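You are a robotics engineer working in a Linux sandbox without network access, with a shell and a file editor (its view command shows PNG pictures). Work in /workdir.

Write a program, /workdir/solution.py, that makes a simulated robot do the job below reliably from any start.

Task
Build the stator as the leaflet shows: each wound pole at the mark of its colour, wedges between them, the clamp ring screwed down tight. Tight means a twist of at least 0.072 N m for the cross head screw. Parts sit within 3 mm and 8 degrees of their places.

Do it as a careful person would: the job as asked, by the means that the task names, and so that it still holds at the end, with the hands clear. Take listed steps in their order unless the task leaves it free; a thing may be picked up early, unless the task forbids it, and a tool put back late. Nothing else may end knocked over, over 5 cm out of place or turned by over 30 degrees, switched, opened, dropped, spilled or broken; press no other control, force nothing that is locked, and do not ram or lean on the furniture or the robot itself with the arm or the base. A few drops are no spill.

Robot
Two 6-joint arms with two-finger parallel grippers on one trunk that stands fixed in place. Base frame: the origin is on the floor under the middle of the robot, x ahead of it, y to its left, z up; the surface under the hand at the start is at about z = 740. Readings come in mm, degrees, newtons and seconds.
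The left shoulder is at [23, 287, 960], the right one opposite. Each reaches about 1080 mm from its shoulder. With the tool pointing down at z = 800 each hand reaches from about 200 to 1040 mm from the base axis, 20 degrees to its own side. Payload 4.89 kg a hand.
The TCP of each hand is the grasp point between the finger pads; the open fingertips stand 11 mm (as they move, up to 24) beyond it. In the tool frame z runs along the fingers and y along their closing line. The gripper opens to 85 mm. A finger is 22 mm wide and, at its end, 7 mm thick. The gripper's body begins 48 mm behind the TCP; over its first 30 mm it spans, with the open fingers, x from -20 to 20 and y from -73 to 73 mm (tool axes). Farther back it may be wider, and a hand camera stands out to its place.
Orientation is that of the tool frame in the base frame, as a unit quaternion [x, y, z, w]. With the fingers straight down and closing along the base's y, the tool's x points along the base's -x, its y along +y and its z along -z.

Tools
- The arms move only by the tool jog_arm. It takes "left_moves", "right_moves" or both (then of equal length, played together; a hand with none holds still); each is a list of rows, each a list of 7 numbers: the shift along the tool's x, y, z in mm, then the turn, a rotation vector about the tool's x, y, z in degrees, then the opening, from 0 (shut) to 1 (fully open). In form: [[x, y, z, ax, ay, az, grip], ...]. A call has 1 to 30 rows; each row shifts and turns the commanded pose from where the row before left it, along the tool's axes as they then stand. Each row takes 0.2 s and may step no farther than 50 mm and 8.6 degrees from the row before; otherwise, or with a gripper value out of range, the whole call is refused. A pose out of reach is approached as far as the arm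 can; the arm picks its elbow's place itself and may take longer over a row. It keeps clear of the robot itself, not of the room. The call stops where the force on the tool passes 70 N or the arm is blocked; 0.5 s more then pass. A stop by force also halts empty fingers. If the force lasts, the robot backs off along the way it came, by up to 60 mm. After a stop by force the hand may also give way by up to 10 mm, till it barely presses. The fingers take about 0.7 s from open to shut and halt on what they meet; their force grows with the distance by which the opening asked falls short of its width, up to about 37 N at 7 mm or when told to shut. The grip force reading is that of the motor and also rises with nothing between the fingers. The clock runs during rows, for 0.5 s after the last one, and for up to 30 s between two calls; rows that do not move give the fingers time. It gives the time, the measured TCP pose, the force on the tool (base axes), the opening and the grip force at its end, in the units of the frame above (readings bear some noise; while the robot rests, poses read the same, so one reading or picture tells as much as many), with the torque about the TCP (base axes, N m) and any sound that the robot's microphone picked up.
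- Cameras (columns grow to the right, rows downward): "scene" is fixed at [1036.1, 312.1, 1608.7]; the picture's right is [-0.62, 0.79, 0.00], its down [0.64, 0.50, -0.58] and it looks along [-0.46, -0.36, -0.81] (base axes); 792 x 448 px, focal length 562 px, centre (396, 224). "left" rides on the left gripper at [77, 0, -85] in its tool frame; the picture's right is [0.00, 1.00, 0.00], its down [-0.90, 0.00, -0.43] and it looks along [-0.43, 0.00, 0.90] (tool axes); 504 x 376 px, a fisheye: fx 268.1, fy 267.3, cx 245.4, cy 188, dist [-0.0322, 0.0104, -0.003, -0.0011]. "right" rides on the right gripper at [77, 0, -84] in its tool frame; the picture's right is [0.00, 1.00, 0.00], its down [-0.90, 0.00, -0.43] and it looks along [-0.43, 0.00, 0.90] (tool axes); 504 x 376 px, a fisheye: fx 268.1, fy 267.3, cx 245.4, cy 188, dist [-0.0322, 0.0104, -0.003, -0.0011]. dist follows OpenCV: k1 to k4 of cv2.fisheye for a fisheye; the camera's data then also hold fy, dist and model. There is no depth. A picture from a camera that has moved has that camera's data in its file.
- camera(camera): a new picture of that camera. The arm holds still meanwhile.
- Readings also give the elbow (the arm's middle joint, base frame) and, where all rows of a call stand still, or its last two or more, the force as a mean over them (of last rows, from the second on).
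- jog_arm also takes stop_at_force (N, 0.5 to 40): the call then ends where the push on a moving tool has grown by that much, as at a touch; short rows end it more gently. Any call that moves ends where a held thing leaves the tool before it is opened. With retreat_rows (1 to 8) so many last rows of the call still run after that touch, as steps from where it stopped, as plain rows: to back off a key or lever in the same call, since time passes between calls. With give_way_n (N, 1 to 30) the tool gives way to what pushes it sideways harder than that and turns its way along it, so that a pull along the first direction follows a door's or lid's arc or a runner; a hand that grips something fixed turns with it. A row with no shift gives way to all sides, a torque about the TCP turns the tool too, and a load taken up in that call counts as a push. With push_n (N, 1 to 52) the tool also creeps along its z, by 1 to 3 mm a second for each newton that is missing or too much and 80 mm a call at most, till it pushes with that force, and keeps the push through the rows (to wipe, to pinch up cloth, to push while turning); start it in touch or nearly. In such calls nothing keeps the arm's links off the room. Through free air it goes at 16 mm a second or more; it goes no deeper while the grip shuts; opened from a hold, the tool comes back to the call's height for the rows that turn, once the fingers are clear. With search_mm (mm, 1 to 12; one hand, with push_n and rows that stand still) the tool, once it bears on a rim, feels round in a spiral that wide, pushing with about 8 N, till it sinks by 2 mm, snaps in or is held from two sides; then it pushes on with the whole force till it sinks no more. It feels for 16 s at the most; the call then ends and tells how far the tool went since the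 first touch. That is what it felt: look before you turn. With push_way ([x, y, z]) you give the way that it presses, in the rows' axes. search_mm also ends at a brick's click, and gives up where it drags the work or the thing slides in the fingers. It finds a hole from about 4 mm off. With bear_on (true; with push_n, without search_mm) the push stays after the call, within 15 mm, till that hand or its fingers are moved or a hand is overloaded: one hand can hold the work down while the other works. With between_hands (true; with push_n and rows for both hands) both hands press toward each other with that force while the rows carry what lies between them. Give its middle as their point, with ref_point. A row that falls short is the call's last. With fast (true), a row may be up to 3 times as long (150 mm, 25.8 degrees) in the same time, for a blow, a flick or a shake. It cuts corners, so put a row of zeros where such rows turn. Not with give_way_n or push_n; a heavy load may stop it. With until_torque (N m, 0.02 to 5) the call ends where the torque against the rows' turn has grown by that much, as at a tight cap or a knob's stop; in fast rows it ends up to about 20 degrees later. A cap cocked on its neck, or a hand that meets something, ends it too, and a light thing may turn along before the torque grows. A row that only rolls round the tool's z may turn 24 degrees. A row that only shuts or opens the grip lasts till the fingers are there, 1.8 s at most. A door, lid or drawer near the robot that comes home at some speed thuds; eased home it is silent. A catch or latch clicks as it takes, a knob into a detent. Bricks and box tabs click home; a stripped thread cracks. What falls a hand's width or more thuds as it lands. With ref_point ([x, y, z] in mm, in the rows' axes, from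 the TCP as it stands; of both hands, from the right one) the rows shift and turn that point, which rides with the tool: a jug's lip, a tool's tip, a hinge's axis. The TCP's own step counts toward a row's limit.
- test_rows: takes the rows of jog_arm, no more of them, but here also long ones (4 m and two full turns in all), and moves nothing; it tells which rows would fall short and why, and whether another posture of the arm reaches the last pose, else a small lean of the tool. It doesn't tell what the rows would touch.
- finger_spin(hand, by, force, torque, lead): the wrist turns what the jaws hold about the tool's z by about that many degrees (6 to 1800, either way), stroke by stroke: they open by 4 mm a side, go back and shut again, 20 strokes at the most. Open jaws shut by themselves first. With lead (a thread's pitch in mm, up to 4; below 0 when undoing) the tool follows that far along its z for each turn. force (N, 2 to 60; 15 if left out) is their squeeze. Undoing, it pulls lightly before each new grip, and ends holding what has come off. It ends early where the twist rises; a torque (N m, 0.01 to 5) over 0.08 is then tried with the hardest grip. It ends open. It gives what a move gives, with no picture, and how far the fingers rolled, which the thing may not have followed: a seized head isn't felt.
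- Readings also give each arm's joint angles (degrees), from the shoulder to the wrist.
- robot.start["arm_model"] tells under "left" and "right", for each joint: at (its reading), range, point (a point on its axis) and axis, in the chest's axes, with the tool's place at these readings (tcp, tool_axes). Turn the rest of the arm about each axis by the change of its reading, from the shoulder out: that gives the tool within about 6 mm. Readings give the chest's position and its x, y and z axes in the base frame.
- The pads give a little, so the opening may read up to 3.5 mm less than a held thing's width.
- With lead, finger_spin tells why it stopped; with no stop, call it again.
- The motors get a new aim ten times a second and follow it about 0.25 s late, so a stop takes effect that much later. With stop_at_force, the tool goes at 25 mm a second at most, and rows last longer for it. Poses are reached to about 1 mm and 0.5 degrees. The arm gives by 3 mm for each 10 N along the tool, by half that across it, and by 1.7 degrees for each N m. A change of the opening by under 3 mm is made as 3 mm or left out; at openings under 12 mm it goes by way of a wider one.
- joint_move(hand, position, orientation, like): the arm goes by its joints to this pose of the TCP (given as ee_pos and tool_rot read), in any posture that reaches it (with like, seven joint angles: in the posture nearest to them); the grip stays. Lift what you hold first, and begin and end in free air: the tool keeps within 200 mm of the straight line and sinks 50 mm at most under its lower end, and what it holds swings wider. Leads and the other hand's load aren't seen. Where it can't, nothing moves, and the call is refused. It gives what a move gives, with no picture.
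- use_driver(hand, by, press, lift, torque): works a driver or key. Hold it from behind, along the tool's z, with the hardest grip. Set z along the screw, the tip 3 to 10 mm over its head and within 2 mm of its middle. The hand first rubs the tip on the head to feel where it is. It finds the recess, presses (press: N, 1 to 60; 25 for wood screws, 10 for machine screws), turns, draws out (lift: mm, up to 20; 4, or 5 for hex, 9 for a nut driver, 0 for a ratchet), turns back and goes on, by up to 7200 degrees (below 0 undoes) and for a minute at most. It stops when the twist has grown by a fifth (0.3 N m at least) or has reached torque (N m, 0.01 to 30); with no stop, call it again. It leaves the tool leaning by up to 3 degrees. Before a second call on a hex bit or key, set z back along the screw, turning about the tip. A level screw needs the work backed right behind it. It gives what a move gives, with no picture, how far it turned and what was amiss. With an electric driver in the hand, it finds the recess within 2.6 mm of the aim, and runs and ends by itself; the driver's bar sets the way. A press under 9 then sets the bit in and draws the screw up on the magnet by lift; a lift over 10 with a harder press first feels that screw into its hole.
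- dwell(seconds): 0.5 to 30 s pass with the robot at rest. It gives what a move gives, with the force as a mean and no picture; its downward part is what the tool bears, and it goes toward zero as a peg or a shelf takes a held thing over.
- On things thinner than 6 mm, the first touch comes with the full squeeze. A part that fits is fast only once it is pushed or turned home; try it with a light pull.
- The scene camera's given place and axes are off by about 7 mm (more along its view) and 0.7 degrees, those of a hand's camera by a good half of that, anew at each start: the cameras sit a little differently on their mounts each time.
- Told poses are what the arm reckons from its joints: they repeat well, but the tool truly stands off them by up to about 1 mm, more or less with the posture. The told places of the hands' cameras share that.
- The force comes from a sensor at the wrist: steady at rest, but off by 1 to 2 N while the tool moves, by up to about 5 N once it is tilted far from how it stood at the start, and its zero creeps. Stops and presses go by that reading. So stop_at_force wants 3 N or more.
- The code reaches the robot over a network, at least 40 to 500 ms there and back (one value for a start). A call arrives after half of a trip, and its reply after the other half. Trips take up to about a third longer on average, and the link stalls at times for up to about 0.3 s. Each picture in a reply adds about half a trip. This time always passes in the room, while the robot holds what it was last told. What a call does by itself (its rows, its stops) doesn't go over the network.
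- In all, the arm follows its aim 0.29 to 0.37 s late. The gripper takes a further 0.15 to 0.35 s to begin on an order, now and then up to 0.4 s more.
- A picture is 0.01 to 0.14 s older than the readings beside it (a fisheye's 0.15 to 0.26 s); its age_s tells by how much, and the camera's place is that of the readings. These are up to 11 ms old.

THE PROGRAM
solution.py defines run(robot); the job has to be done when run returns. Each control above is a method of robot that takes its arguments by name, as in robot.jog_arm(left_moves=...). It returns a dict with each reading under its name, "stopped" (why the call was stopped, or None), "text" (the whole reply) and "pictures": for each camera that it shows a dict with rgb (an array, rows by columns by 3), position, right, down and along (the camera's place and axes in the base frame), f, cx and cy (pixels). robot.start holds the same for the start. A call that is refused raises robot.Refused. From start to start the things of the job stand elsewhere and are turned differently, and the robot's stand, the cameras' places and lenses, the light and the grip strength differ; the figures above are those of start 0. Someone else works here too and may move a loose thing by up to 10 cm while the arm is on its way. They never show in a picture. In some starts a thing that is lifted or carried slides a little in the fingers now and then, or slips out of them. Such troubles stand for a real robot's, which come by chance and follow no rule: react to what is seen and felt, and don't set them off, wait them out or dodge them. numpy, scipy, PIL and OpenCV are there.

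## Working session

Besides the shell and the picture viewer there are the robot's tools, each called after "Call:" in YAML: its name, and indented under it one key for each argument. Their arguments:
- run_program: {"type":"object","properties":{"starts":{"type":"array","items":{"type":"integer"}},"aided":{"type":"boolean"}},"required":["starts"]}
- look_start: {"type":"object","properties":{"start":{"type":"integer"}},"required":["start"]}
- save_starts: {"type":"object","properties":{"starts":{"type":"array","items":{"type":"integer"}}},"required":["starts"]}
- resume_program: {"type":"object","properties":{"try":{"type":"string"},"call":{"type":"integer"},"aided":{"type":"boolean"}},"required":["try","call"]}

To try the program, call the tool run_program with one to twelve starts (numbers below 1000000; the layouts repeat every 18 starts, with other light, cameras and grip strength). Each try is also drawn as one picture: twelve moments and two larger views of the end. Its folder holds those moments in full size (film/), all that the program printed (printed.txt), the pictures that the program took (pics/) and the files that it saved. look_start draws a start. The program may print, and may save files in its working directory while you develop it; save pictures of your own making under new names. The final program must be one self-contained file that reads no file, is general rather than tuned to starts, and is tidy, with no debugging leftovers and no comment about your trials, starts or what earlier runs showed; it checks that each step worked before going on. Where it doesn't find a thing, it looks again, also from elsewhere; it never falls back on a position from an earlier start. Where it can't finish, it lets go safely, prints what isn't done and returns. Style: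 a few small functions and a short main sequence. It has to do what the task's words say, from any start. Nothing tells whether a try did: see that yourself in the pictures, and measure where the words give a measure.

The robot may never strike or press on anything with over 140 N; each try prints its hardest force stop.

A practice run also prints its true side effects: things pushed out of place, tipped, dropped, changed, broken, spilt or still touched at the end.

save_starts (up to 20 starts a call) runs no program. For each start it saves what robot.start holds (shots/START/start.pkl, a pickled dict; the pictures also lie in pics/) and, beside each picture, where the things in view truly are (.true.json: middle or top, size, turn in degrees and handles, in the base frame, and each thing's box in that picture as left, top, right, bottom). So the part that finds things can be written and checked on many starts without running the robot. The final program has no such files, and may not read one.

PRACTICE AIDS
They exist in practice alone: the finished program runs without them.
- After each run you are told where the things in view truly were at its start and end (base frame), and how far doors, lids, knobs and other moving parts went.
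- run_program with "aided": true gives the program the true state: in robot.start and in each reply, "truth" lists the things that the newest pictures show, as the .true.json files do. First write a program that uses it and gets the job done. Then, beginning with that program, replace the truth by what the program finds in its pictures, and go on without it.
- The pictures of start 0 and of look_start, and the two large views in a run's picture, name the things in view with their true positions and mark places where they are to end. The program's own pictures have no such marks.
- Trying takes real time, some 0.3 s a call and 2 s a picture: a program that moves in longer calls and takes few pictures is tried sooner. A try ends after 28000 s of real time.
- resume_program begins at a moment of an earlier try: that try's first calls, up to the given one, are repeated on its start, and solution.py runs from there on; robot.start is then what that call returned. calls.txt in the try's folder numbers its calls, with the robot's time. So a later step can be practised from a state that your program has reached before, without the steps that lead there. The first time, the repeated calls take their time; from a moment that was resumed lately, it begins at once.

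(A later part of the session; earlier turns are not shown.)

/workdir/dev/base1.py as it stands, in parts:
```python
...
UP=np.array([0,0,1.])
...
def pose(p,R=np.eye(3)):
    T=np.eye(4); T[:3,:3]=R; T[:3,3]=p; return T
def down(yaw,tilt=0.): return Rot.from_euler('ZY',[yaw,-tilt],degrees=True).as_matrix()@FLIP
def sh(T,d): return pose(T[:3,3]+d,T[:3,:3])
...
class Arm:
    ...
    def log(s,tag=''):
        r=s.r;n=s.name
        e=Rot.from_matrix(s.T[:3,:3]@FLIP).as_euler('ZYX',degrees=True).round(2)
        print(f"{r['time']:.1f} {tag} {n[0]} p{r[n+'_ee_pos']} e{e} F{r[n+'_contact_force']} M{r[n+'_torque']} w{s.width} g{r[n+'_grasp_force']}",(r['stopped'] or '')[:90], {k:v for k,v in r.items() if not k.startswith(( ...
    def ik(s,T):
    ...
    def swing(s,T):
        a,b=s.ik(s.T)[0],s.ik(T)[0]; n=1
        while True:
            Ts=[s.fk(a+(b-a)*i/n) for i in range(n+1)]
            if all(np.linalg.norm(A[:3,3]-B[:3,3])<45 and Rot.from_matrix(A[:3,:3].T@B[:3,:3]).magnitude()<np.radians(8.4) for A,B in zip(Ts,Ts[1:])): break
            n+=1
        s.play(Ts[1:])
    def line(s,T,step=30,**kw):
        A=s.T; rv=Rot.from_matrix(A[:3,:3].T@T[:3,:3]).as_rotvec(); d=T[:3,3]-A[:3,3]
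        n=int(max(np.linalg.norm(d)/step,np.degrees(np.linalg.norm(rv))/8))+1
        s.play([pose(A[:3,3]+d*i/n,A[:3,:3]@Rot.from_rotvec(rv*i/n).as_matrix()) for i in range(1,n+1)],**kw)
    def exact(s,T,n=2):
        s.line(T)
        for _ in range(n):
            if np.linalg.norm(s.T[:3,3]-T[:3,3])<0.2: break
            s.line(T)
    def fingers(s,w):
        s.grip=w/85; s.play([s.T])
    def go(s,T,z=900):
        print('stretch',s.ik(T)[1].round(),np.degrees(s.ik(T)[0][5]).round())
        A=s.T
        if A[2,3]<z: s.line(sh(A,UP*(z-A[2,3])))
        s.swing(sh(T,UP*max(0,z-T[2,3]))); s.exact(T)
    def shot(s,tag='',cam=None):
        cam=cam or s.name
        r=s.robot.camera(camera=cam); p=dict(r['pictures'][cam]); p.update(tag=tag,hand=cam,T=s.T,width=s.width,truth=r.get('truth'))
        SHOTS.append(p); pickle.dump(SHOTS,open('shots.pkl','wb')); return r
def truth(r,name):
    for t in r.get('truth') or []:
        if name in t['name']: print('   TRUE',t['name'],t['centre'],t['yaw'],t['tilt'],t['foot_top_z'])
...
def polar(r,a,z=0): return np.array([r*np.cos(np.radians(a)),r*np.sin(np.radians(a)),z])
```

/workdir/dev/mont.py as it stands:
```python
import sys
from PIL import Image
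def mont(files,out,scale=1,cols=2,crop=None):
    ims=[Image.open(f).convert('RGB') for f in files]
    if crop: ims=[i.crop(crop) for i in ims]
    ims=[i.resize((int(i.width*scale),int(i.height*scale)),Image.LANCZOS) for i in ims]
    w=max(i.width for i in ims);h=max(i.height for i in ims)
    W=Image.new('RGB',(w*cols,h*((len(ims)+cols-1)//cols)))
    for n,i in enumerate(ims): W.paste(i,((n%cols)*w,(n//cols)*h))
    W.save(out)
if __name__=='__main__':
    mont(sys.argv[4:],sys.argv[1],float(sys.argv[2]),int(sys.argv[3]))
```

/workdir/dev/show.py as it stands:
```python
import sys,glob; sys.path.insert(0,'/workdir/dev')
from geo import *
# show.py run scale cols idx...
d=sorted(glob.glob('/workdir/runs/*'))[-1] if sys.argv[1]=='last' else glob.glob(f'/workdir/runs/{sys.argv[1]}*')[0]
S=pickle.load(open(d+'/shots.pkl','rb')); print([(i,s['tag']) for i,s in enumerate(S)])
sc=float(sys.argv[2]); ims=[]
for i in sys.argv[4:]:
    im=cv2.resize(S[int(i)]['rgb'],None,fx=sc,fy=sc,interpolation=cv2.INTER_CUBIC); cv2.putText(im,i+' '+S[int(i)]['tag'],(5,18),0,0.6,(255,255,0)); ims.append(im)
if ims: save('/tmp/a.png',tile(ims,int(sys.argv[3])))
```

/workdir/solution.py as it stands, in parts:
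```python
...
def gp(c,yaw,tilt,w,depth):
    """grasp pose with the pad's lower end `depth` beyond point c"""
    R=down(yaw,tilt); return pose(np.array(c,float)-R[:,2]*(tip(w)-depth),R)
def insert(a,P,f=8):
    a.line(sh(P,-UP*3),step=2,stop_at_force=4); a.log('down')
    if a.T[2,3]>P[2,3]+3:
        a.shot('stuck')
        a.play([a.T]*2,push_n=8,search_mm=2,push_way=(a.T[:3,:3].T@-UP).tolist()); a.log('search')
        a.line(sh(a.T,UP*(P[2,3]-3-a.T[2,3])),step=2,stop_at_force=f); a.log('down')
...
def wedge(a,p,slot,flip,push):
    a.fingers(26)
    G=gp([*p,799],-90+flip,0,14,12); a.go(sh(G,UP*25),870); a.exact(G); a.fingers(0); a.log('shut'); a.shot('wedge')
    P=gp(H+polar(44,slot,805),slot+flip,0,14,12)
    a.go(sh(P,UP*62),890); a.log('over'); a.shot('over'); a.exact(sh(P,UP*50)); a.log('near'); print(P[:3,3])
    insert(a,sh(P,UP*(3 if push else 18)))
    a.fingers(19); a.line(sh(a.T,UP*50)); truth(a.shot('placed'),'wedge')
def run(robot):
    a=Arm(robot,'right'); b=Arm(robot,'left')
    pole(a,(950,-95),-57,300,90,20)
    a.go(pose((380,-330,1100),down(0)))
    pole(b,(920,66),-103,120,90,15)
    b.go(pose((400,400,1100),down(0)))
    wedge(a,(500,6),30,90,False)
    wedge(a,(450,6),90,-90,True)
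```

View /tmp/a.png

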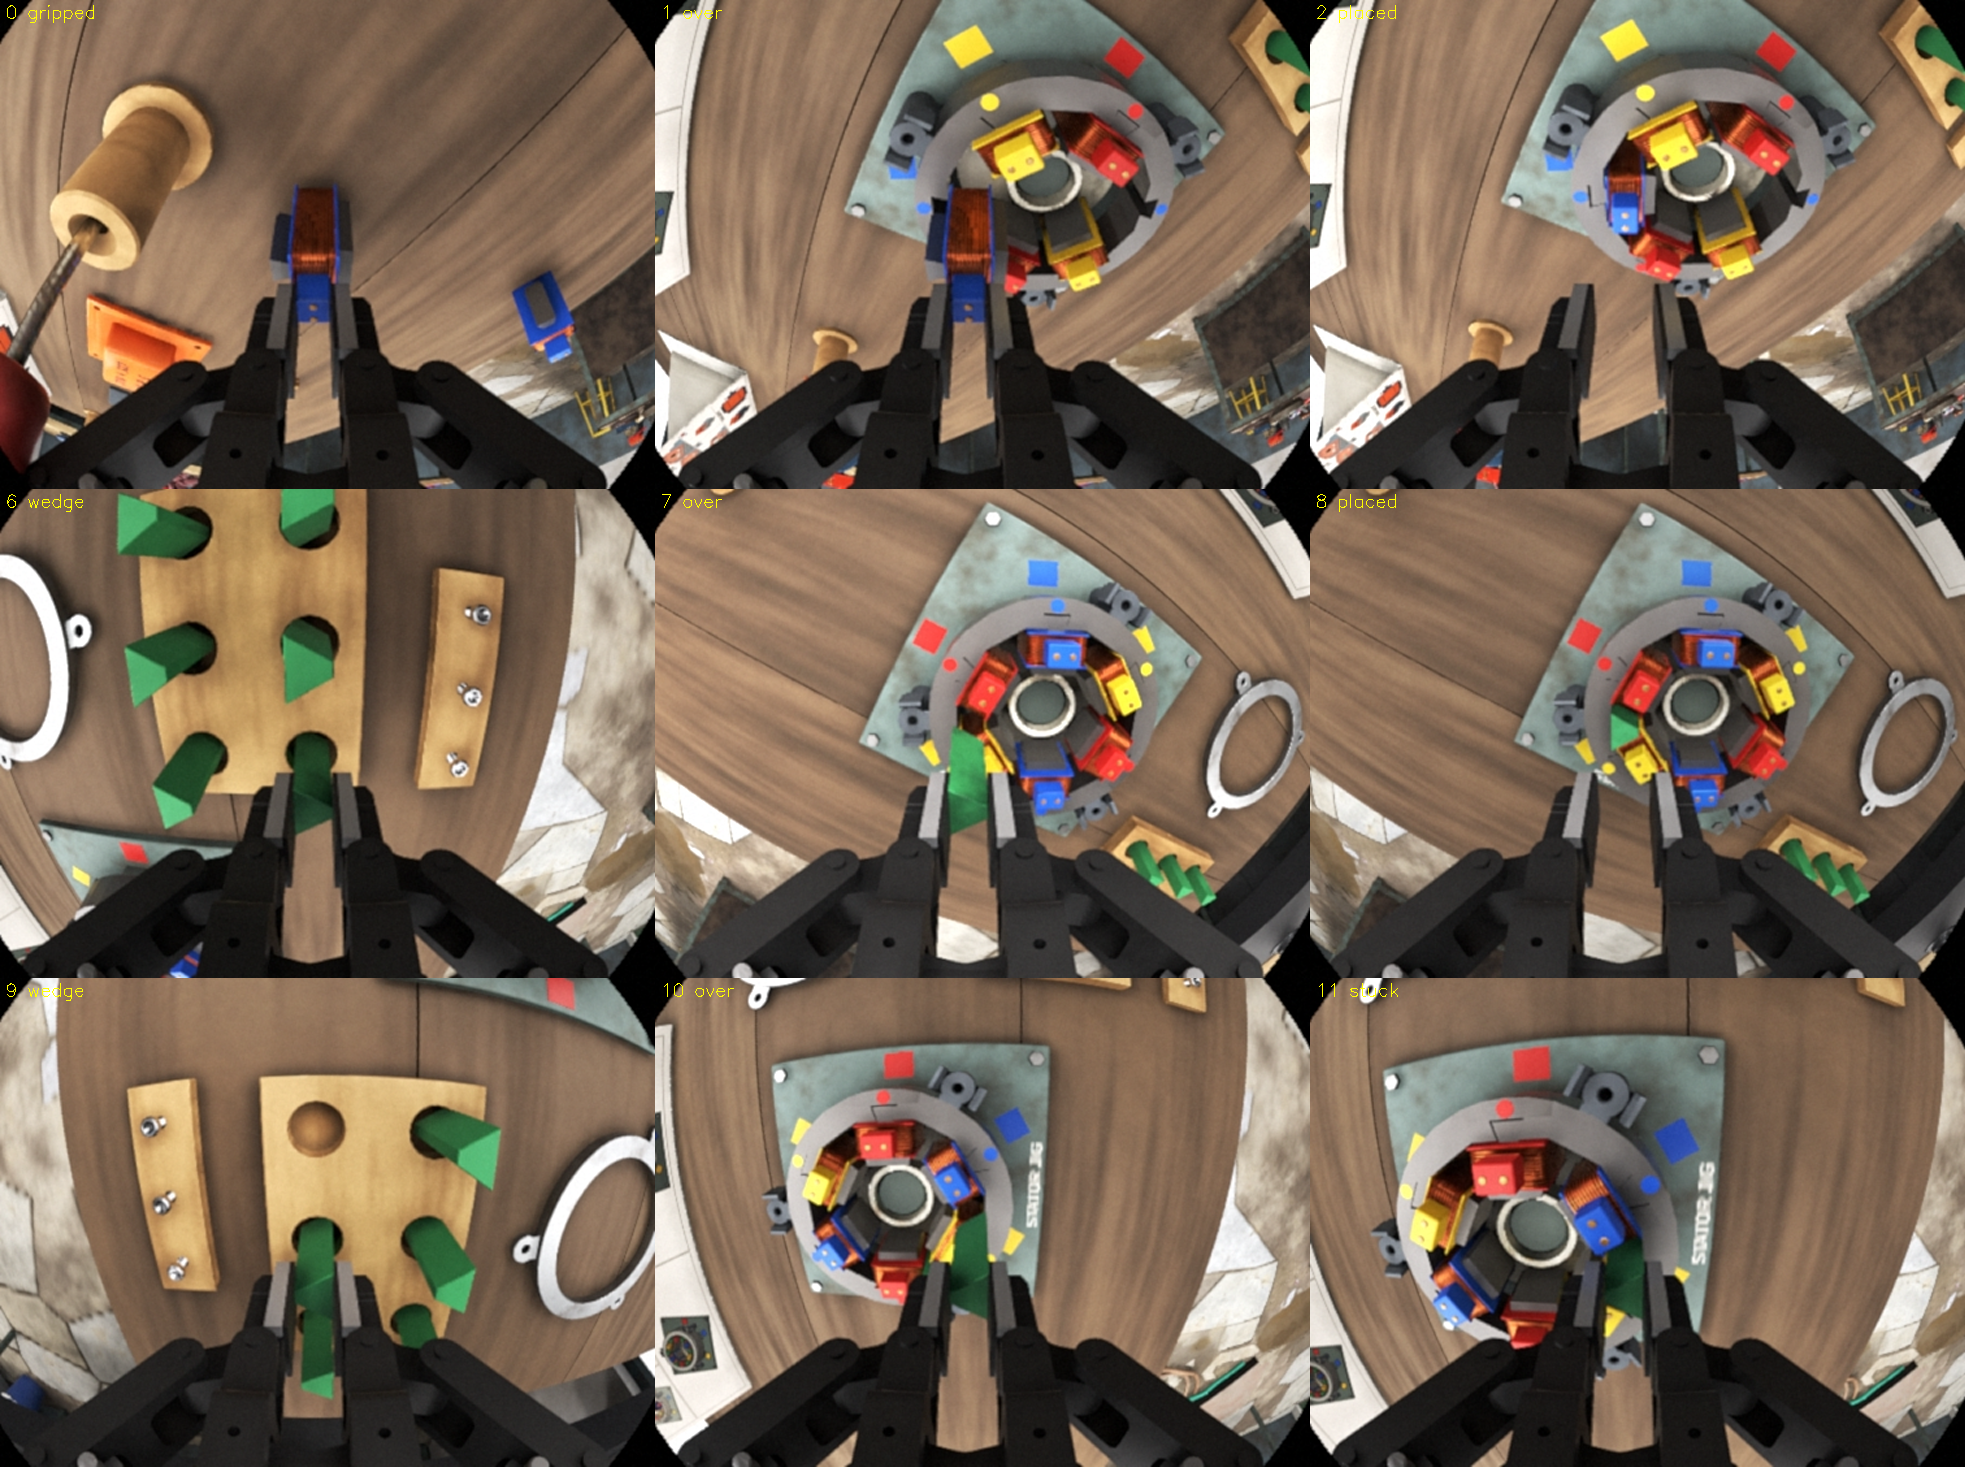

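```bash
cd /workdir; tail -1 runs/007_start1/calls.txt; python3 - <<'EOF'
t=open('solution.py').read()
open('dev/base1.py','w').write(t[:t.index('def run(')].replace("'stopped','arm_model'","'stopped','arm_model','stops so'").replace("as_euler('ZYX',degrees=True).round(2)","as_euler('ZYX',degrees=True).round(1).tolist()").replace("truth(a.shot('placed'),'wedge')","None").replace("a.shot('wedge')","None").replace("a.go(sh(P,UP*62),890); a.log('over'); a.shot('over');","a.go(sh(P,UP*62),890);"))
EOF
cat dev/base1.py > solution.py; cat >> solution.py <<'EOF'
def run(robot):
    a=Arm(robot,'right'); b=Arm(robot,'left')
    wedge(a,(400,6),150,-90,False)
    wedge(a,(500,-44),210,90,False)
    wedge(a,(450,-44),270,90,False)
    wedge(a,(400,-44),330,90,False)
    print('RING')
    a.fingers(30)
    C=np.array([444.8,-188.3,750])
    G=gp(C+polar(59.2,36),36-90,0,14.5,7); a.go(sh(G,UP*25),870); a.exact(G); a.fingers(0); a.log('shut'); a.shot('ring')
    a.line(sh(a.T,UP*30)); a.log('up'); truth(a.shot('up'),'ring')
    P=gp(H+polar(59.2,90,796),0,0,14.5,7)
    a.go(sh(P,UP*35),870); a.log('over'); truth(a.shot('over'),'ring')
    a.line(sh(P,UP*10),step=2,stop_at_force=4); a.log('down'); a.shot('down')
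    a.line(sh(a.T,UP*1)); a.fingers(22); a.line(sh(a.T,UP*40)); truth(a.shot('placed'),'ring')
    print('SCREW')
    a.fingers(20)
    G=gp([506,75,762],0,0,9,4.5); a.go(sh(G,UP*25),870); a.shot('screw'); a.exact(G); a.fingers(0); a.log('shut'); a.shot('screw')
    P=gp(H+polar(76,30,804),30,0,9,4.5)
    a.go(sh(P,UP*15),870); a.log('over'); truth(a.shot('over'),'screw'); print(P[:3,3])
    a.line(sh(P,-UP*4),step=1.5,stop_at_force=4); a.log('down'); truth(a.shot('down'),'screw')
EOF
```

```text
232 348.7 s camera
```

Call:
resume_program:
  try: "runs/007_start1"
  call: 231
  aided: true

```text
start 1: the program ran to its end; ended at 499 s after 121 calls; force stops 1, the hardest at 92 N; side effects: st screw is still touched; picture: runs/008_start1/film.png
truly, at the start (base frame, mm): insulating disc middle [818.0, -200.0, 749.0], turned 121.0 degrees; red wound pole middle [754.0, 17.0, 768.0], turned -112.0 degrees; yellow wound pole middle [802.0, -80.0, 768.0], turned -70.0 degrees; blue wound pole middle [950.0, -95.0, 768.0], turned -57.0 degrees; red wound pole middle [862.0, -67.0, 768.0], turned -67.0 degrees; yellow wound pole middle [743.0, 95.0, 768.0], turned -119.0 degrees; blue wound pole middle [920.0, 66.0, 768.0], turned -103.0 degrees; slot wedge middle [500.0, 6.0, 771.0], turned -90.0 degrees; slot wedge middle [450.0, 6.0, 771.0], turned -90.0 degrees; slot wedge middle [400.0, 6.0, 771.0], turned -90.0 degrees; slot wedge middle [500.0, -44.0, 771.0], turned -90.0 degrees; slot wedge middle [450.0, -44.0, 771.0], turned -90.0 degrees; slot wedge middle [400.0, -44.0, 771.0], turned -90.0 degrees; clamp ring middle [453.0, -192.0, 745.0], turned -114.0 degrees; cross head screw middle [506.0, 75.0, 753.0], turned -180.0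 degrees; cross head screw middle [470.0, 75.0, 753.0], turned -180.0 degrees
truly, at the end (base frame, mm): insulating disc middle [660.0, -114.0, 757.0], turned 120.0 degrees; red wound pole middle [703.0, -114.0, 778.0], turned 0.0 degrees; yellow wound pole middle [681.0, -78.0, 778.0], turned 59.0 degrees; blue wound pole middle [681.0, -151.0, 778.0], turned -60.0 degrees; red wound pole middle [618.0, -115.0, 778.0], turned -180.0 degrees; yellow wound pole middle [638.0, -151.0, 778.0], turned -120.0 degrees; blue wound pole middle [649.0, -96.0, 783.0], turned 119.0 degrees; slot wedge middle [698.0, -93.0, 777.0], turned 30.0 degrees; slot wedge middle [659.0, -71.0, 778.0], turned 90.0 degrees; slot wedge middle [621.0, -93.0, 777.0], turned 151.0 degrees; slot wedge middle [622.0, -137.0, 777.0], turned -150.0 degrees; slot wedge middle [660.0, -158.0, 777.0], turned -90.0 degrees; slot wedge middle [698.0, -137.0, 777.0], turned -30.0 degrees; clamp ring middle [668.0, -110.0, 793.0], turned -60.0 degrees; cross head screw middle [726.0, -77.0, 794.0], turned -150.0 degrees; cross screwdriver middle [953.0, -179.0, 848.0], turned -134.0 degrees
-137.          817.48530247]
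391.3 down r p[621.9, -136.8, 831.3] e[-59.9, -0.2, -0.0] F[-0.1, -0.3, 0.3] M[0.02, -0.03, 0.01] w14.0 g22.3  
stretch 441.0 -30.0
405.7 shut r p[449.8, -43.7, 811.8] e[0.2, -0.2, -0.1] F[0.2, -0.2, 0.1] M[0.03, 0.01, -0.01] w14.0 g22.6  
stretch 564.0 -12.0
413.2 near r p[659.9, -159.0, 867.6] e[-0.1, -0.1, -0.3] F[0.0, -0.3, -0.2] M[0.02, -0.02, 0.0] w14.0 g23.3  
[ 660.         -159.          817.48530247]
417.6 down r p[660.0, -158.7, 832.0] e[-0.1, 0.0, 0.2] F[0.2, -0.1, 0.2] M[0.01, 0.0, 0.0] w14.0 g22.9  
stretch 407.0 -33.0
431.6 shut r p[399.7, -43.7, 811.4] e[-0.1, 0.0, 0.0] F[0.3, 0.1, 0.0] M[-0.01, 0.04, -0.01] w14.0 g22.7  
stretch 607.0 47.0
441.3 near r p[698.0, -136.7, 867.4] e[60.2, -0.4, 0.0] F[-0.1, -0.4, 0.1] M[0.03, -0.05, -0.03] w14.0 g22.7  
[ 698.10511777 -137.          817.48530247]
445.7 down r p[698.2, -137.1, 833.2] e[60.2, -0.3, -0.0] F[0.2, 0.0, -0.4] M[-0.05, 0.02, -0.01] w14.0 g22.8  
RING
stretch 397.0 -70.0
461.2 shut r p[493.0, -154.0, 767.4] e[-54.3, 0.1, -0.1] F[0.1, -0.4, 0.7] M[0.02, 0.08, 0.05] w13.1 g22.6  
462.6 up r p[492.6, -153.9, 797.2] e[-54.2, 0.1, 0.1] F[0.4, 0.2, -1.7] M[0.02, -0.03, -0.02] w13.1 g22.2  
   TRUE clamp ring [452.0, -192.0, 775.0] -114.0 0 [770.0, 780.0]
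stretch 603.0 -20.0
469.5 over r p[660.5, -55.7, 848.0] e[-0.1, -0.0, -0.1] F[0.1, 0.1, -1.4] M[0.09, -0.03, -0.01] w13.1 g22.6  
   TRUE clamp ring [668.0, -110.0, 822.0] -60.0 2 [813.0, 831.0]
472.8 down r p[660.1, -55.3, 829.4] e[0.2, -0.0, 0.1] F[0.4, 0.1, 0.5] M[0.03, 0.11, 0.0] w13.1 g23.2 stopped in row 13 (right hand): the force on the tool changed by as much as was asked; the 
   TRUE clamp ring [668.0, -110.0, 793.0] -60.0 0 [788.0, 798.0]
SCREW
stretch 560.0 -36.0
488.8 shut r p[506.0, 75.4, 782.5] e[0.1, 0.3, 0.0] F[0.4, -0.1, -0.3] M[0.02, 0.04, -0.01] w8.7 g23.2  
stretch 648.0 13.0
495.7 over r p[725.3, -77.4, 838.7] e[30.0, 0.1, -0.1] F[0.4, 0.0, -0.6] M[0.01, 0.04, 0.0] w8.7 g22.6  
   TRUE cross head screw [726.0, -77.0, 809.0] -150.0 3 [800.0, 818.0]
   TRUE cross head screw [470.0, 75.0, 753.0] -180.0 0 [744.0, 762.0]
[725.81793069 -77.         823.9874769 ]
499.2 down r p[725.8, -77.2, 823.3] e[30.0, 0.1, -0.1] F[-0.2, 0.1, 0.5] M[0.0, 0.01, -0.02] w8.5 g22.8 stopped in row 13 (right hand): the force on the tool changed by as much as was asked; the 
   TRUE cross head screw [726.0, -77.0, 794.0] -150.0 0 [785.0, 803.0]
   TRUE cross screwdriver [953.0, -179.0, 848.0] -134.0 88 [745.0, 951.0]
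```

```bash
cd /workdir; d=$(ls -d runs/* | tail -1); cat $d/printed.txt | grep "down" | head -4; tail -1 $d/calls.txt; python3 dev/show.py last 1.3 3 0 1 2 3 4 5 6 7 8
```

```text
362.9 down r p[622.1, -92.7, 831.2] e[60.1, 0.2, -0.0] F[0.1, -0.3, 0.1] M[0.0, 0.01, -0.01] w14.0 g22.9  
391.3 down r p[621.9, -136.8, 831.3] e[-59.9, -0.2, -0.0] F[-0.1, -0.3, 0.3] M[0.02, -0.03, 0.01] w14.0 g22.3  
417.6 down r p[660.0, -158.7, 832.0] e[-0.1, 0.0, 0.2] F[0.2, -0.1, 0.2] M[0.01, 0.0, 0.0] w14.0 g22.9  
445.7 down r p[698.2, -137.1, 833.2] e[60.2, -0.3, -0.0] F[0.2, 0.0, -0.4] M[-0.05, 0.02, -0.01] w14.0 g22.8  
352 499.3 s camera
[(0, 'ring'), (1, 'up'), (2, 'over'), (3, 'down'), (4, 'placed'), (5, 'screw'), (6, 'screw'), (7, 'over'), (8, 'down')]
```

View /tmp/a.png

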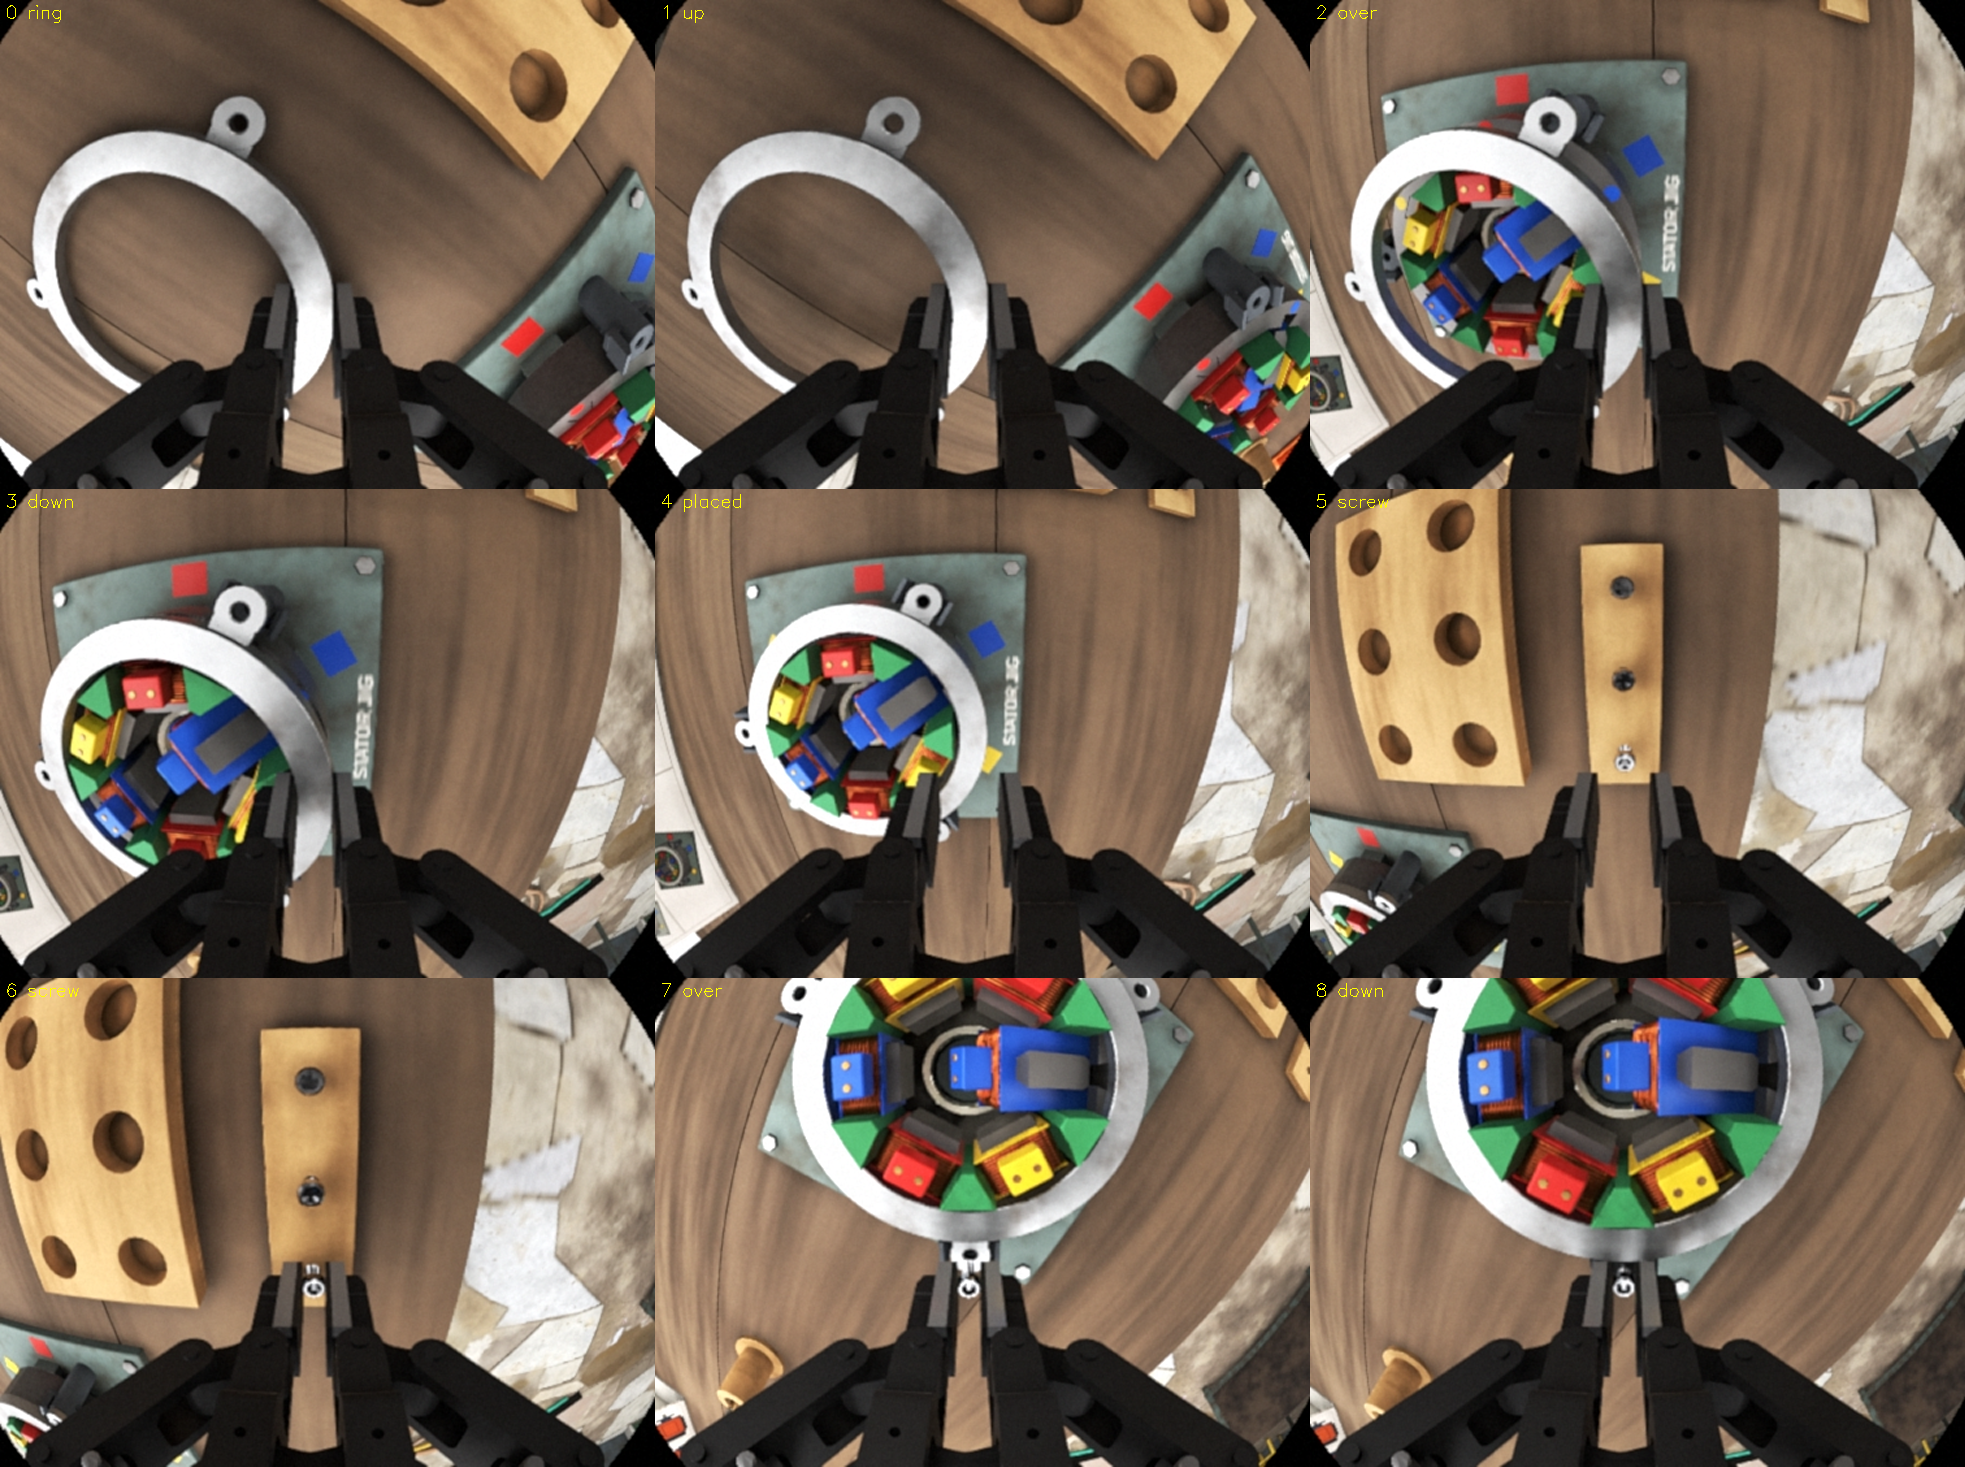

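```bash
cd /workdir; head -14 runs/008_start1/printed.txt; sed -n 232,275p runs/008_start1/calls.txt | tr '\n' ';'; ls runs/008_start1/film
```

```text
stretch 445.0 143.0
348.3 shut r p[400.3, 6.8, 812.1] e[180.0, 0.1, -0.3] F[-0.1, 0.2, -0.6] M[-0.04, -0.01, -0.02] w14.0 g23.2  
stretch 560.0 42.0
358.5 near r p[622.0, -92.9, 867.6] e[60.2, 0.3, 0.0] F[-0.3, 0.0, -0.6] M[-0.01, -0.06, -0.01] w14.0 g22.9  
[621.89488223 -93.         817.48530247]
362.9 down r p[622.1, -92.7, 831.2] e[60.1, 0.2, -0.0] F[0.1, -0.3, 0.1] M[0.0, 0.01, -0.01] w14.0 g22.9  
stretch 478.0 -27.0
377.1 shut r p[500.1, -43.8, 811.9] e[0.2, 0.0, 0.0] F[-0.2, -0.1, 0.0] M[0.01, -0.06, -0.01] w14.0 g23.1  
stretch 540.0 -74.0
386.9 near r p[621.5, -136.7, 868.1] e[-59.9, 0.2, 0.1] F[0.1, -0.2, -0.2] M[0.02, -0.03, -0.03] w14.0 g22.7  
[ 621.89488223 -137.          817.48530247]
391.3 down r p[621.9, -136.8, 831.3] e[-59.9, -0.2, -0.0] F[-0.1, -0.3, 0.3] M[0.02, -0.03, 0.01] w14.0 g22.3  
stretch 441.0 -30.0
405.7 shut r p[449.8, -43.7, 811.8] e[0.2, -0.2, -0.1] F[0.2, -0.2, 0.1] M[0.03, 0.01, -0.01] w14.0 g22.6  
232 334.4 s jog_arm;233 335.4 s jog_arm;234 340.6 s jog_arm;235 341.8 s jog_arm;236 342.8 s jog_arm;237 343.8 s jog_arm;238 345.0 s jog_arm;239 346.0 s jog_arm;240 346.9 s jog_arm;241 348.3 s jog_arm;242 349.7 s jog_arm;243 353.5 s jog_arm;244 354.5 s jog_arm;245 355.5 s jog_arm;246 356.5 s jog_arm;247 357.5 s jog_arm;248 358.5 s jog_arm;249 362.9 s jog_arm;250 364.3 s jog_arm;251 365.5 s jog_arm;252 366.9 s jog_arm;253 369.4 s jog_arm;254 370.6 s jog_arm;255 371.6 s jog_arm;256 372.6 s jog_arm;257 373.6 s jog_arm;258 374.6 s jog_arm;259 375.6 s jog_arm;260 377.1 s jog_arm;261 378.6 s jog_arm;262 380.9 s jog_arm;263 381.9 s jog_arm;264 382.9 s jog_arm;265 383.9 s jog_arm;266 384.9 s jog_arm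;267 385.9 s jog_arm;268 386.9 s jog_arm;269 391.3 s jog_arm;270 393.2 s jog_arm;271 394.4 s jog_arm;272 395.6 s jog_arm;273 398.0 s jog_arm;274 399.2 s jog_arm;275 400.2 s jog_arm;00_186s.png
01_207s.png
02_218s.png
03_244s.png
04_275s.png
05_306s.png
06_323s.png
07_363s.png
08_403s.png
09_448s.png
10_473s.png
11_499s.png
```

View /workdir/runs/008_start1/film.png

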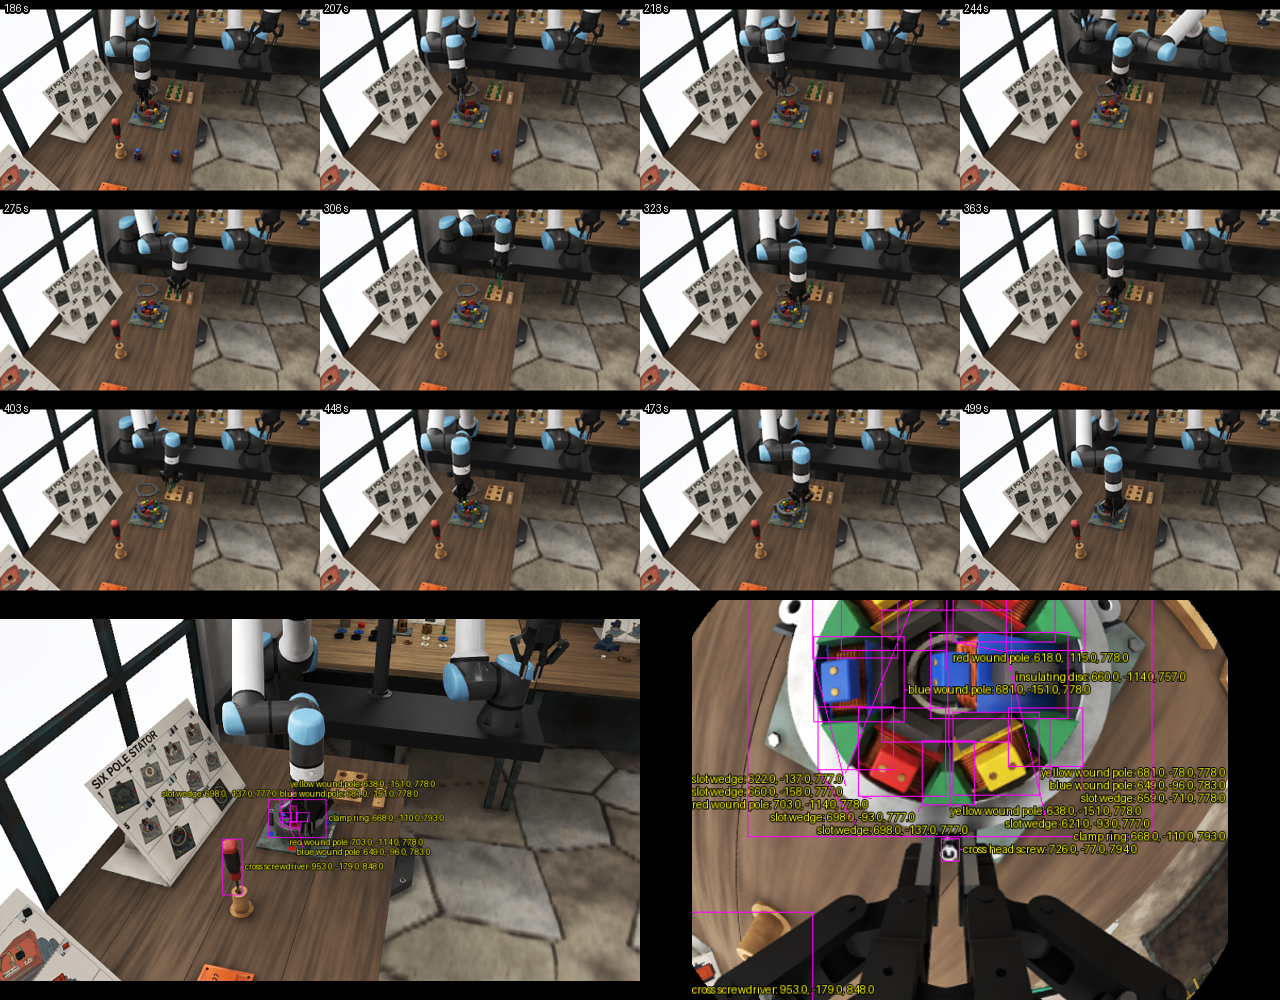

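```bash
cd /workdir; ls runs/008_start1/pics | head; sed -n 205,231p runs/008_start1/calls.txt | tr '\n' ';'; echo;  sed -n 205,231p runs/007_start1/calls.txt | tr '\n' ';'; python3 -c "
import sys,glob; sys.path.insert(0,'dev')
from mont import mont
mont(sorted(glob.glob('runs/008_start1/film/*'))[3:11],'/tmp/a.png',4,4,(320,205,430,300))"
```

```text
365_right.json
365_right.png
367_right.json
367_right.png
373_right.json
373_right.png
376_right.json
376_right.png
380_right.json
380_right.png
205 293.4 s jog_arm;206 293.5 s camera;207 295.0 s jog_arm;208 297.4 s jog_arm;209 298.6 s jog_arm;210 299.6 s jog_arm;211 300.6 s jog_arm;212 301.6 s jog_arm;213 302.6 s jog_arm;214 303.6 s jog_arm;215 304.9 s jog_arm;216 305.0 s camera;217 306.5 s jog_arm;218 311.7 s jog_arm;219 312.7 s jog_arm;220 313.7 s jog_arm;221 314.7 s jog_arm;222 314.8 s camera;223 315.8 s jog_arm;224 316.9 s jog_arm;225 317.9 s jog_arm;226 322.7 s jog_arm;227 322.8 s camera;228 328.6 s jog_arm;229 330.0 s jog_arm;230 331.9 s jog_arm;231 333.1 s jog_arm;
205 297.3 s jog_arm;206 297.4 s camera;207 298.8 s jog_arm;208 301.2 s jog_arm;209 302.4 s jog_arm;210 303.4 s jog_arm;211 304.4 s jog_arm;212 305.4 s jog_arm;213 306.4 s jog_arm;214 307.4 s jog_arm;215 308.8 s jog_arm;216 308.9 s camera;217 310.3 s jog_arm;218 315.5 s jog_arm;219 316.5 s jog_arm;220 317.5 s jog_arm;221 318.5 s jog_arm;222 318.6 s camera;223 319.7 s jog_arm;224 320.7 s jog_arm;225 321.7 s jog_arm;226 326.5 s jog_arm;227 326.6 s camera;228 344.1 s jog_arm;229 345.6 s jog_arm;230 347.4 s jog_arm;231 348.6 s jog_arm;
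```

View /tmp/a.png

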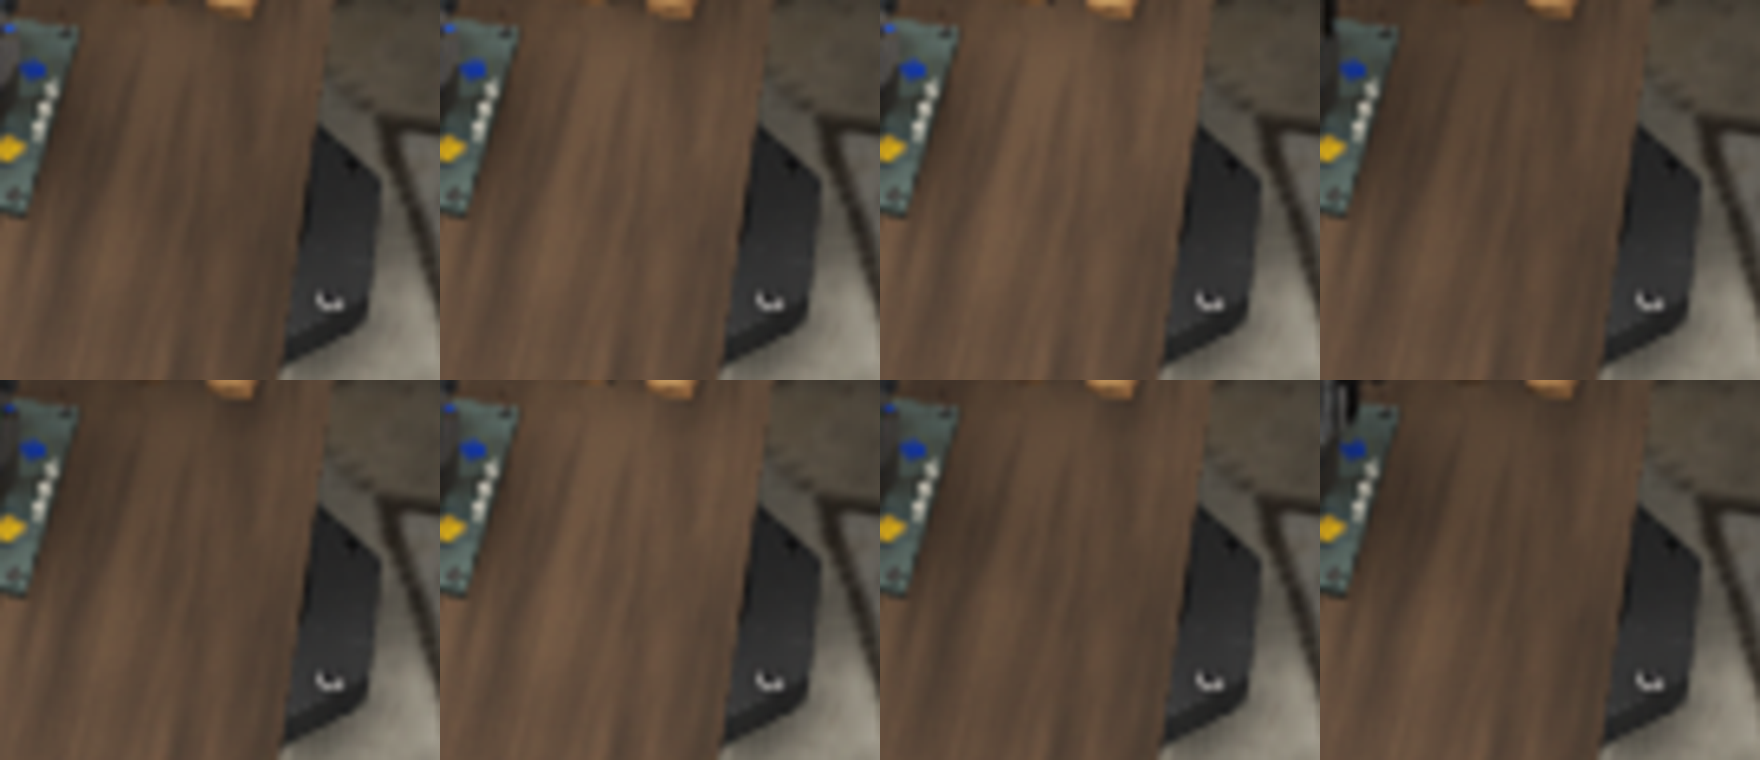

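```bash
cd /workdir; python3 -c "
import sys,glob; sys.path.insert(0,'dev')
from mont import mont
from PIL import Image
print(Image.open('runs/008_start1/film/04_275s.png').size)
mont(sorted(glob.glob('runs/008_start1/film/*'))[3:9],'/tmp/a.png',4,6,(255,170,335,260))"
```

```text
(640, 400)
```

View /tmp/a.png

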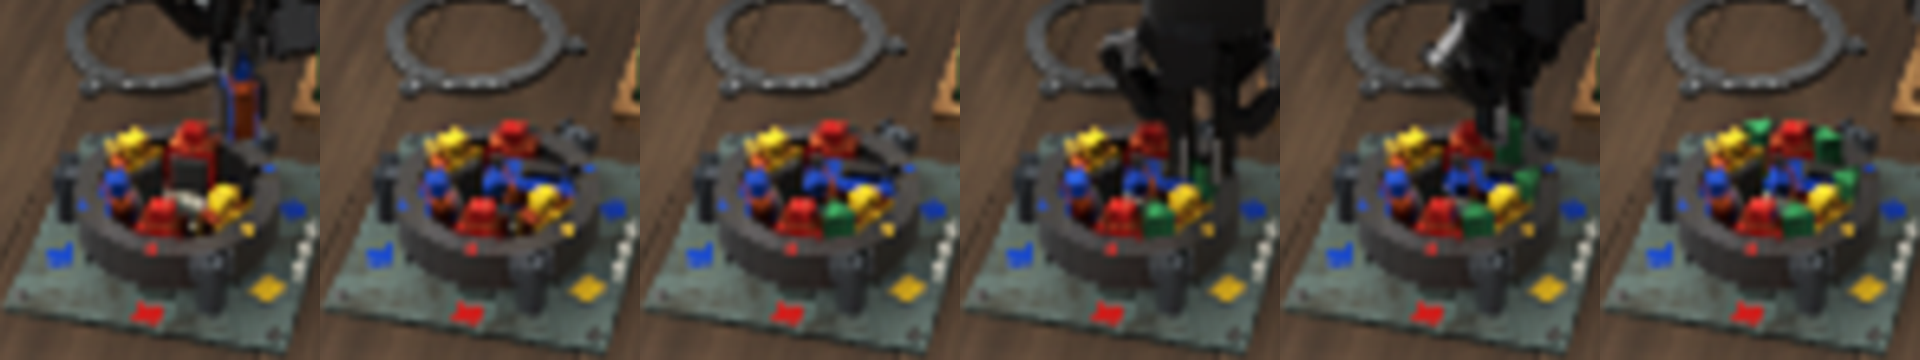

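```bash
cd /workdir; cat dev/base1.py > solution.py; cat >> solution.py <<'EOF'
def run(robot):
    a=Arm(robot,'right'); b=Arm(robot,'left')
    b.swing(pose((400,400,1100),down(0)))
    a.fingers(30)
    C=np.array([444.8,-188.3,750])
    G=gp(C+polar(59.2,36),36-90,0,14.5,7); a.go(sh(G,UP*25),870); a.exact(G); a.fingers(0)
    P=gp(H+polar(59.2,90,796),0,0,14.5,7)
    a.go(sh(P,UP*20),870)
    a.line(sh(P,-UP*3),step=2,stop_at_force=4); a.log('down')
    a.fingers(22); a.line(sh(a.T,UP*40)); truth(a.shot('placed'),'ring')
    for x,lug,yaw in ((506,30,30),(470,150,-30),(434,270,90)):
        a.fingers(20)
        G=gp([x,75,762],0,0,9,4.5); a.go(sh(G,UP*25),850); a.exact(G); a.fingers(0); a.log('shut')
        P=gp(H+polar(76,lug,804),yaw,0,9,4.5)
        a.go(sh(P,UP*15),870)
        a.line(sh(P,-UP*4),step=1.5,stop_at_force=4); a.log('down'); truth(a.shot('down'),'screw')
        if lug==30:
            a.r=robot.finger_spin(hand='right',by=720,force=15,lead=0.8); a.log('spin'); print(a.r['text'][-400:]); a.grip=a.width/85
        a.fingers(18); truth(a.shot('open'),'screw'); a.line(sh(a.T,UP*30))
    a.go(pose(H+polar(76,30,825)+polar(77,30),down(30)),850); truth(a.shot('top'),'screw')
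    a.go(pose(H+polar(76,270,825)+polar(77,90),down(90)),850); truth(a.shot('top'),'screw')
EOF
```

```text
(no output)
```

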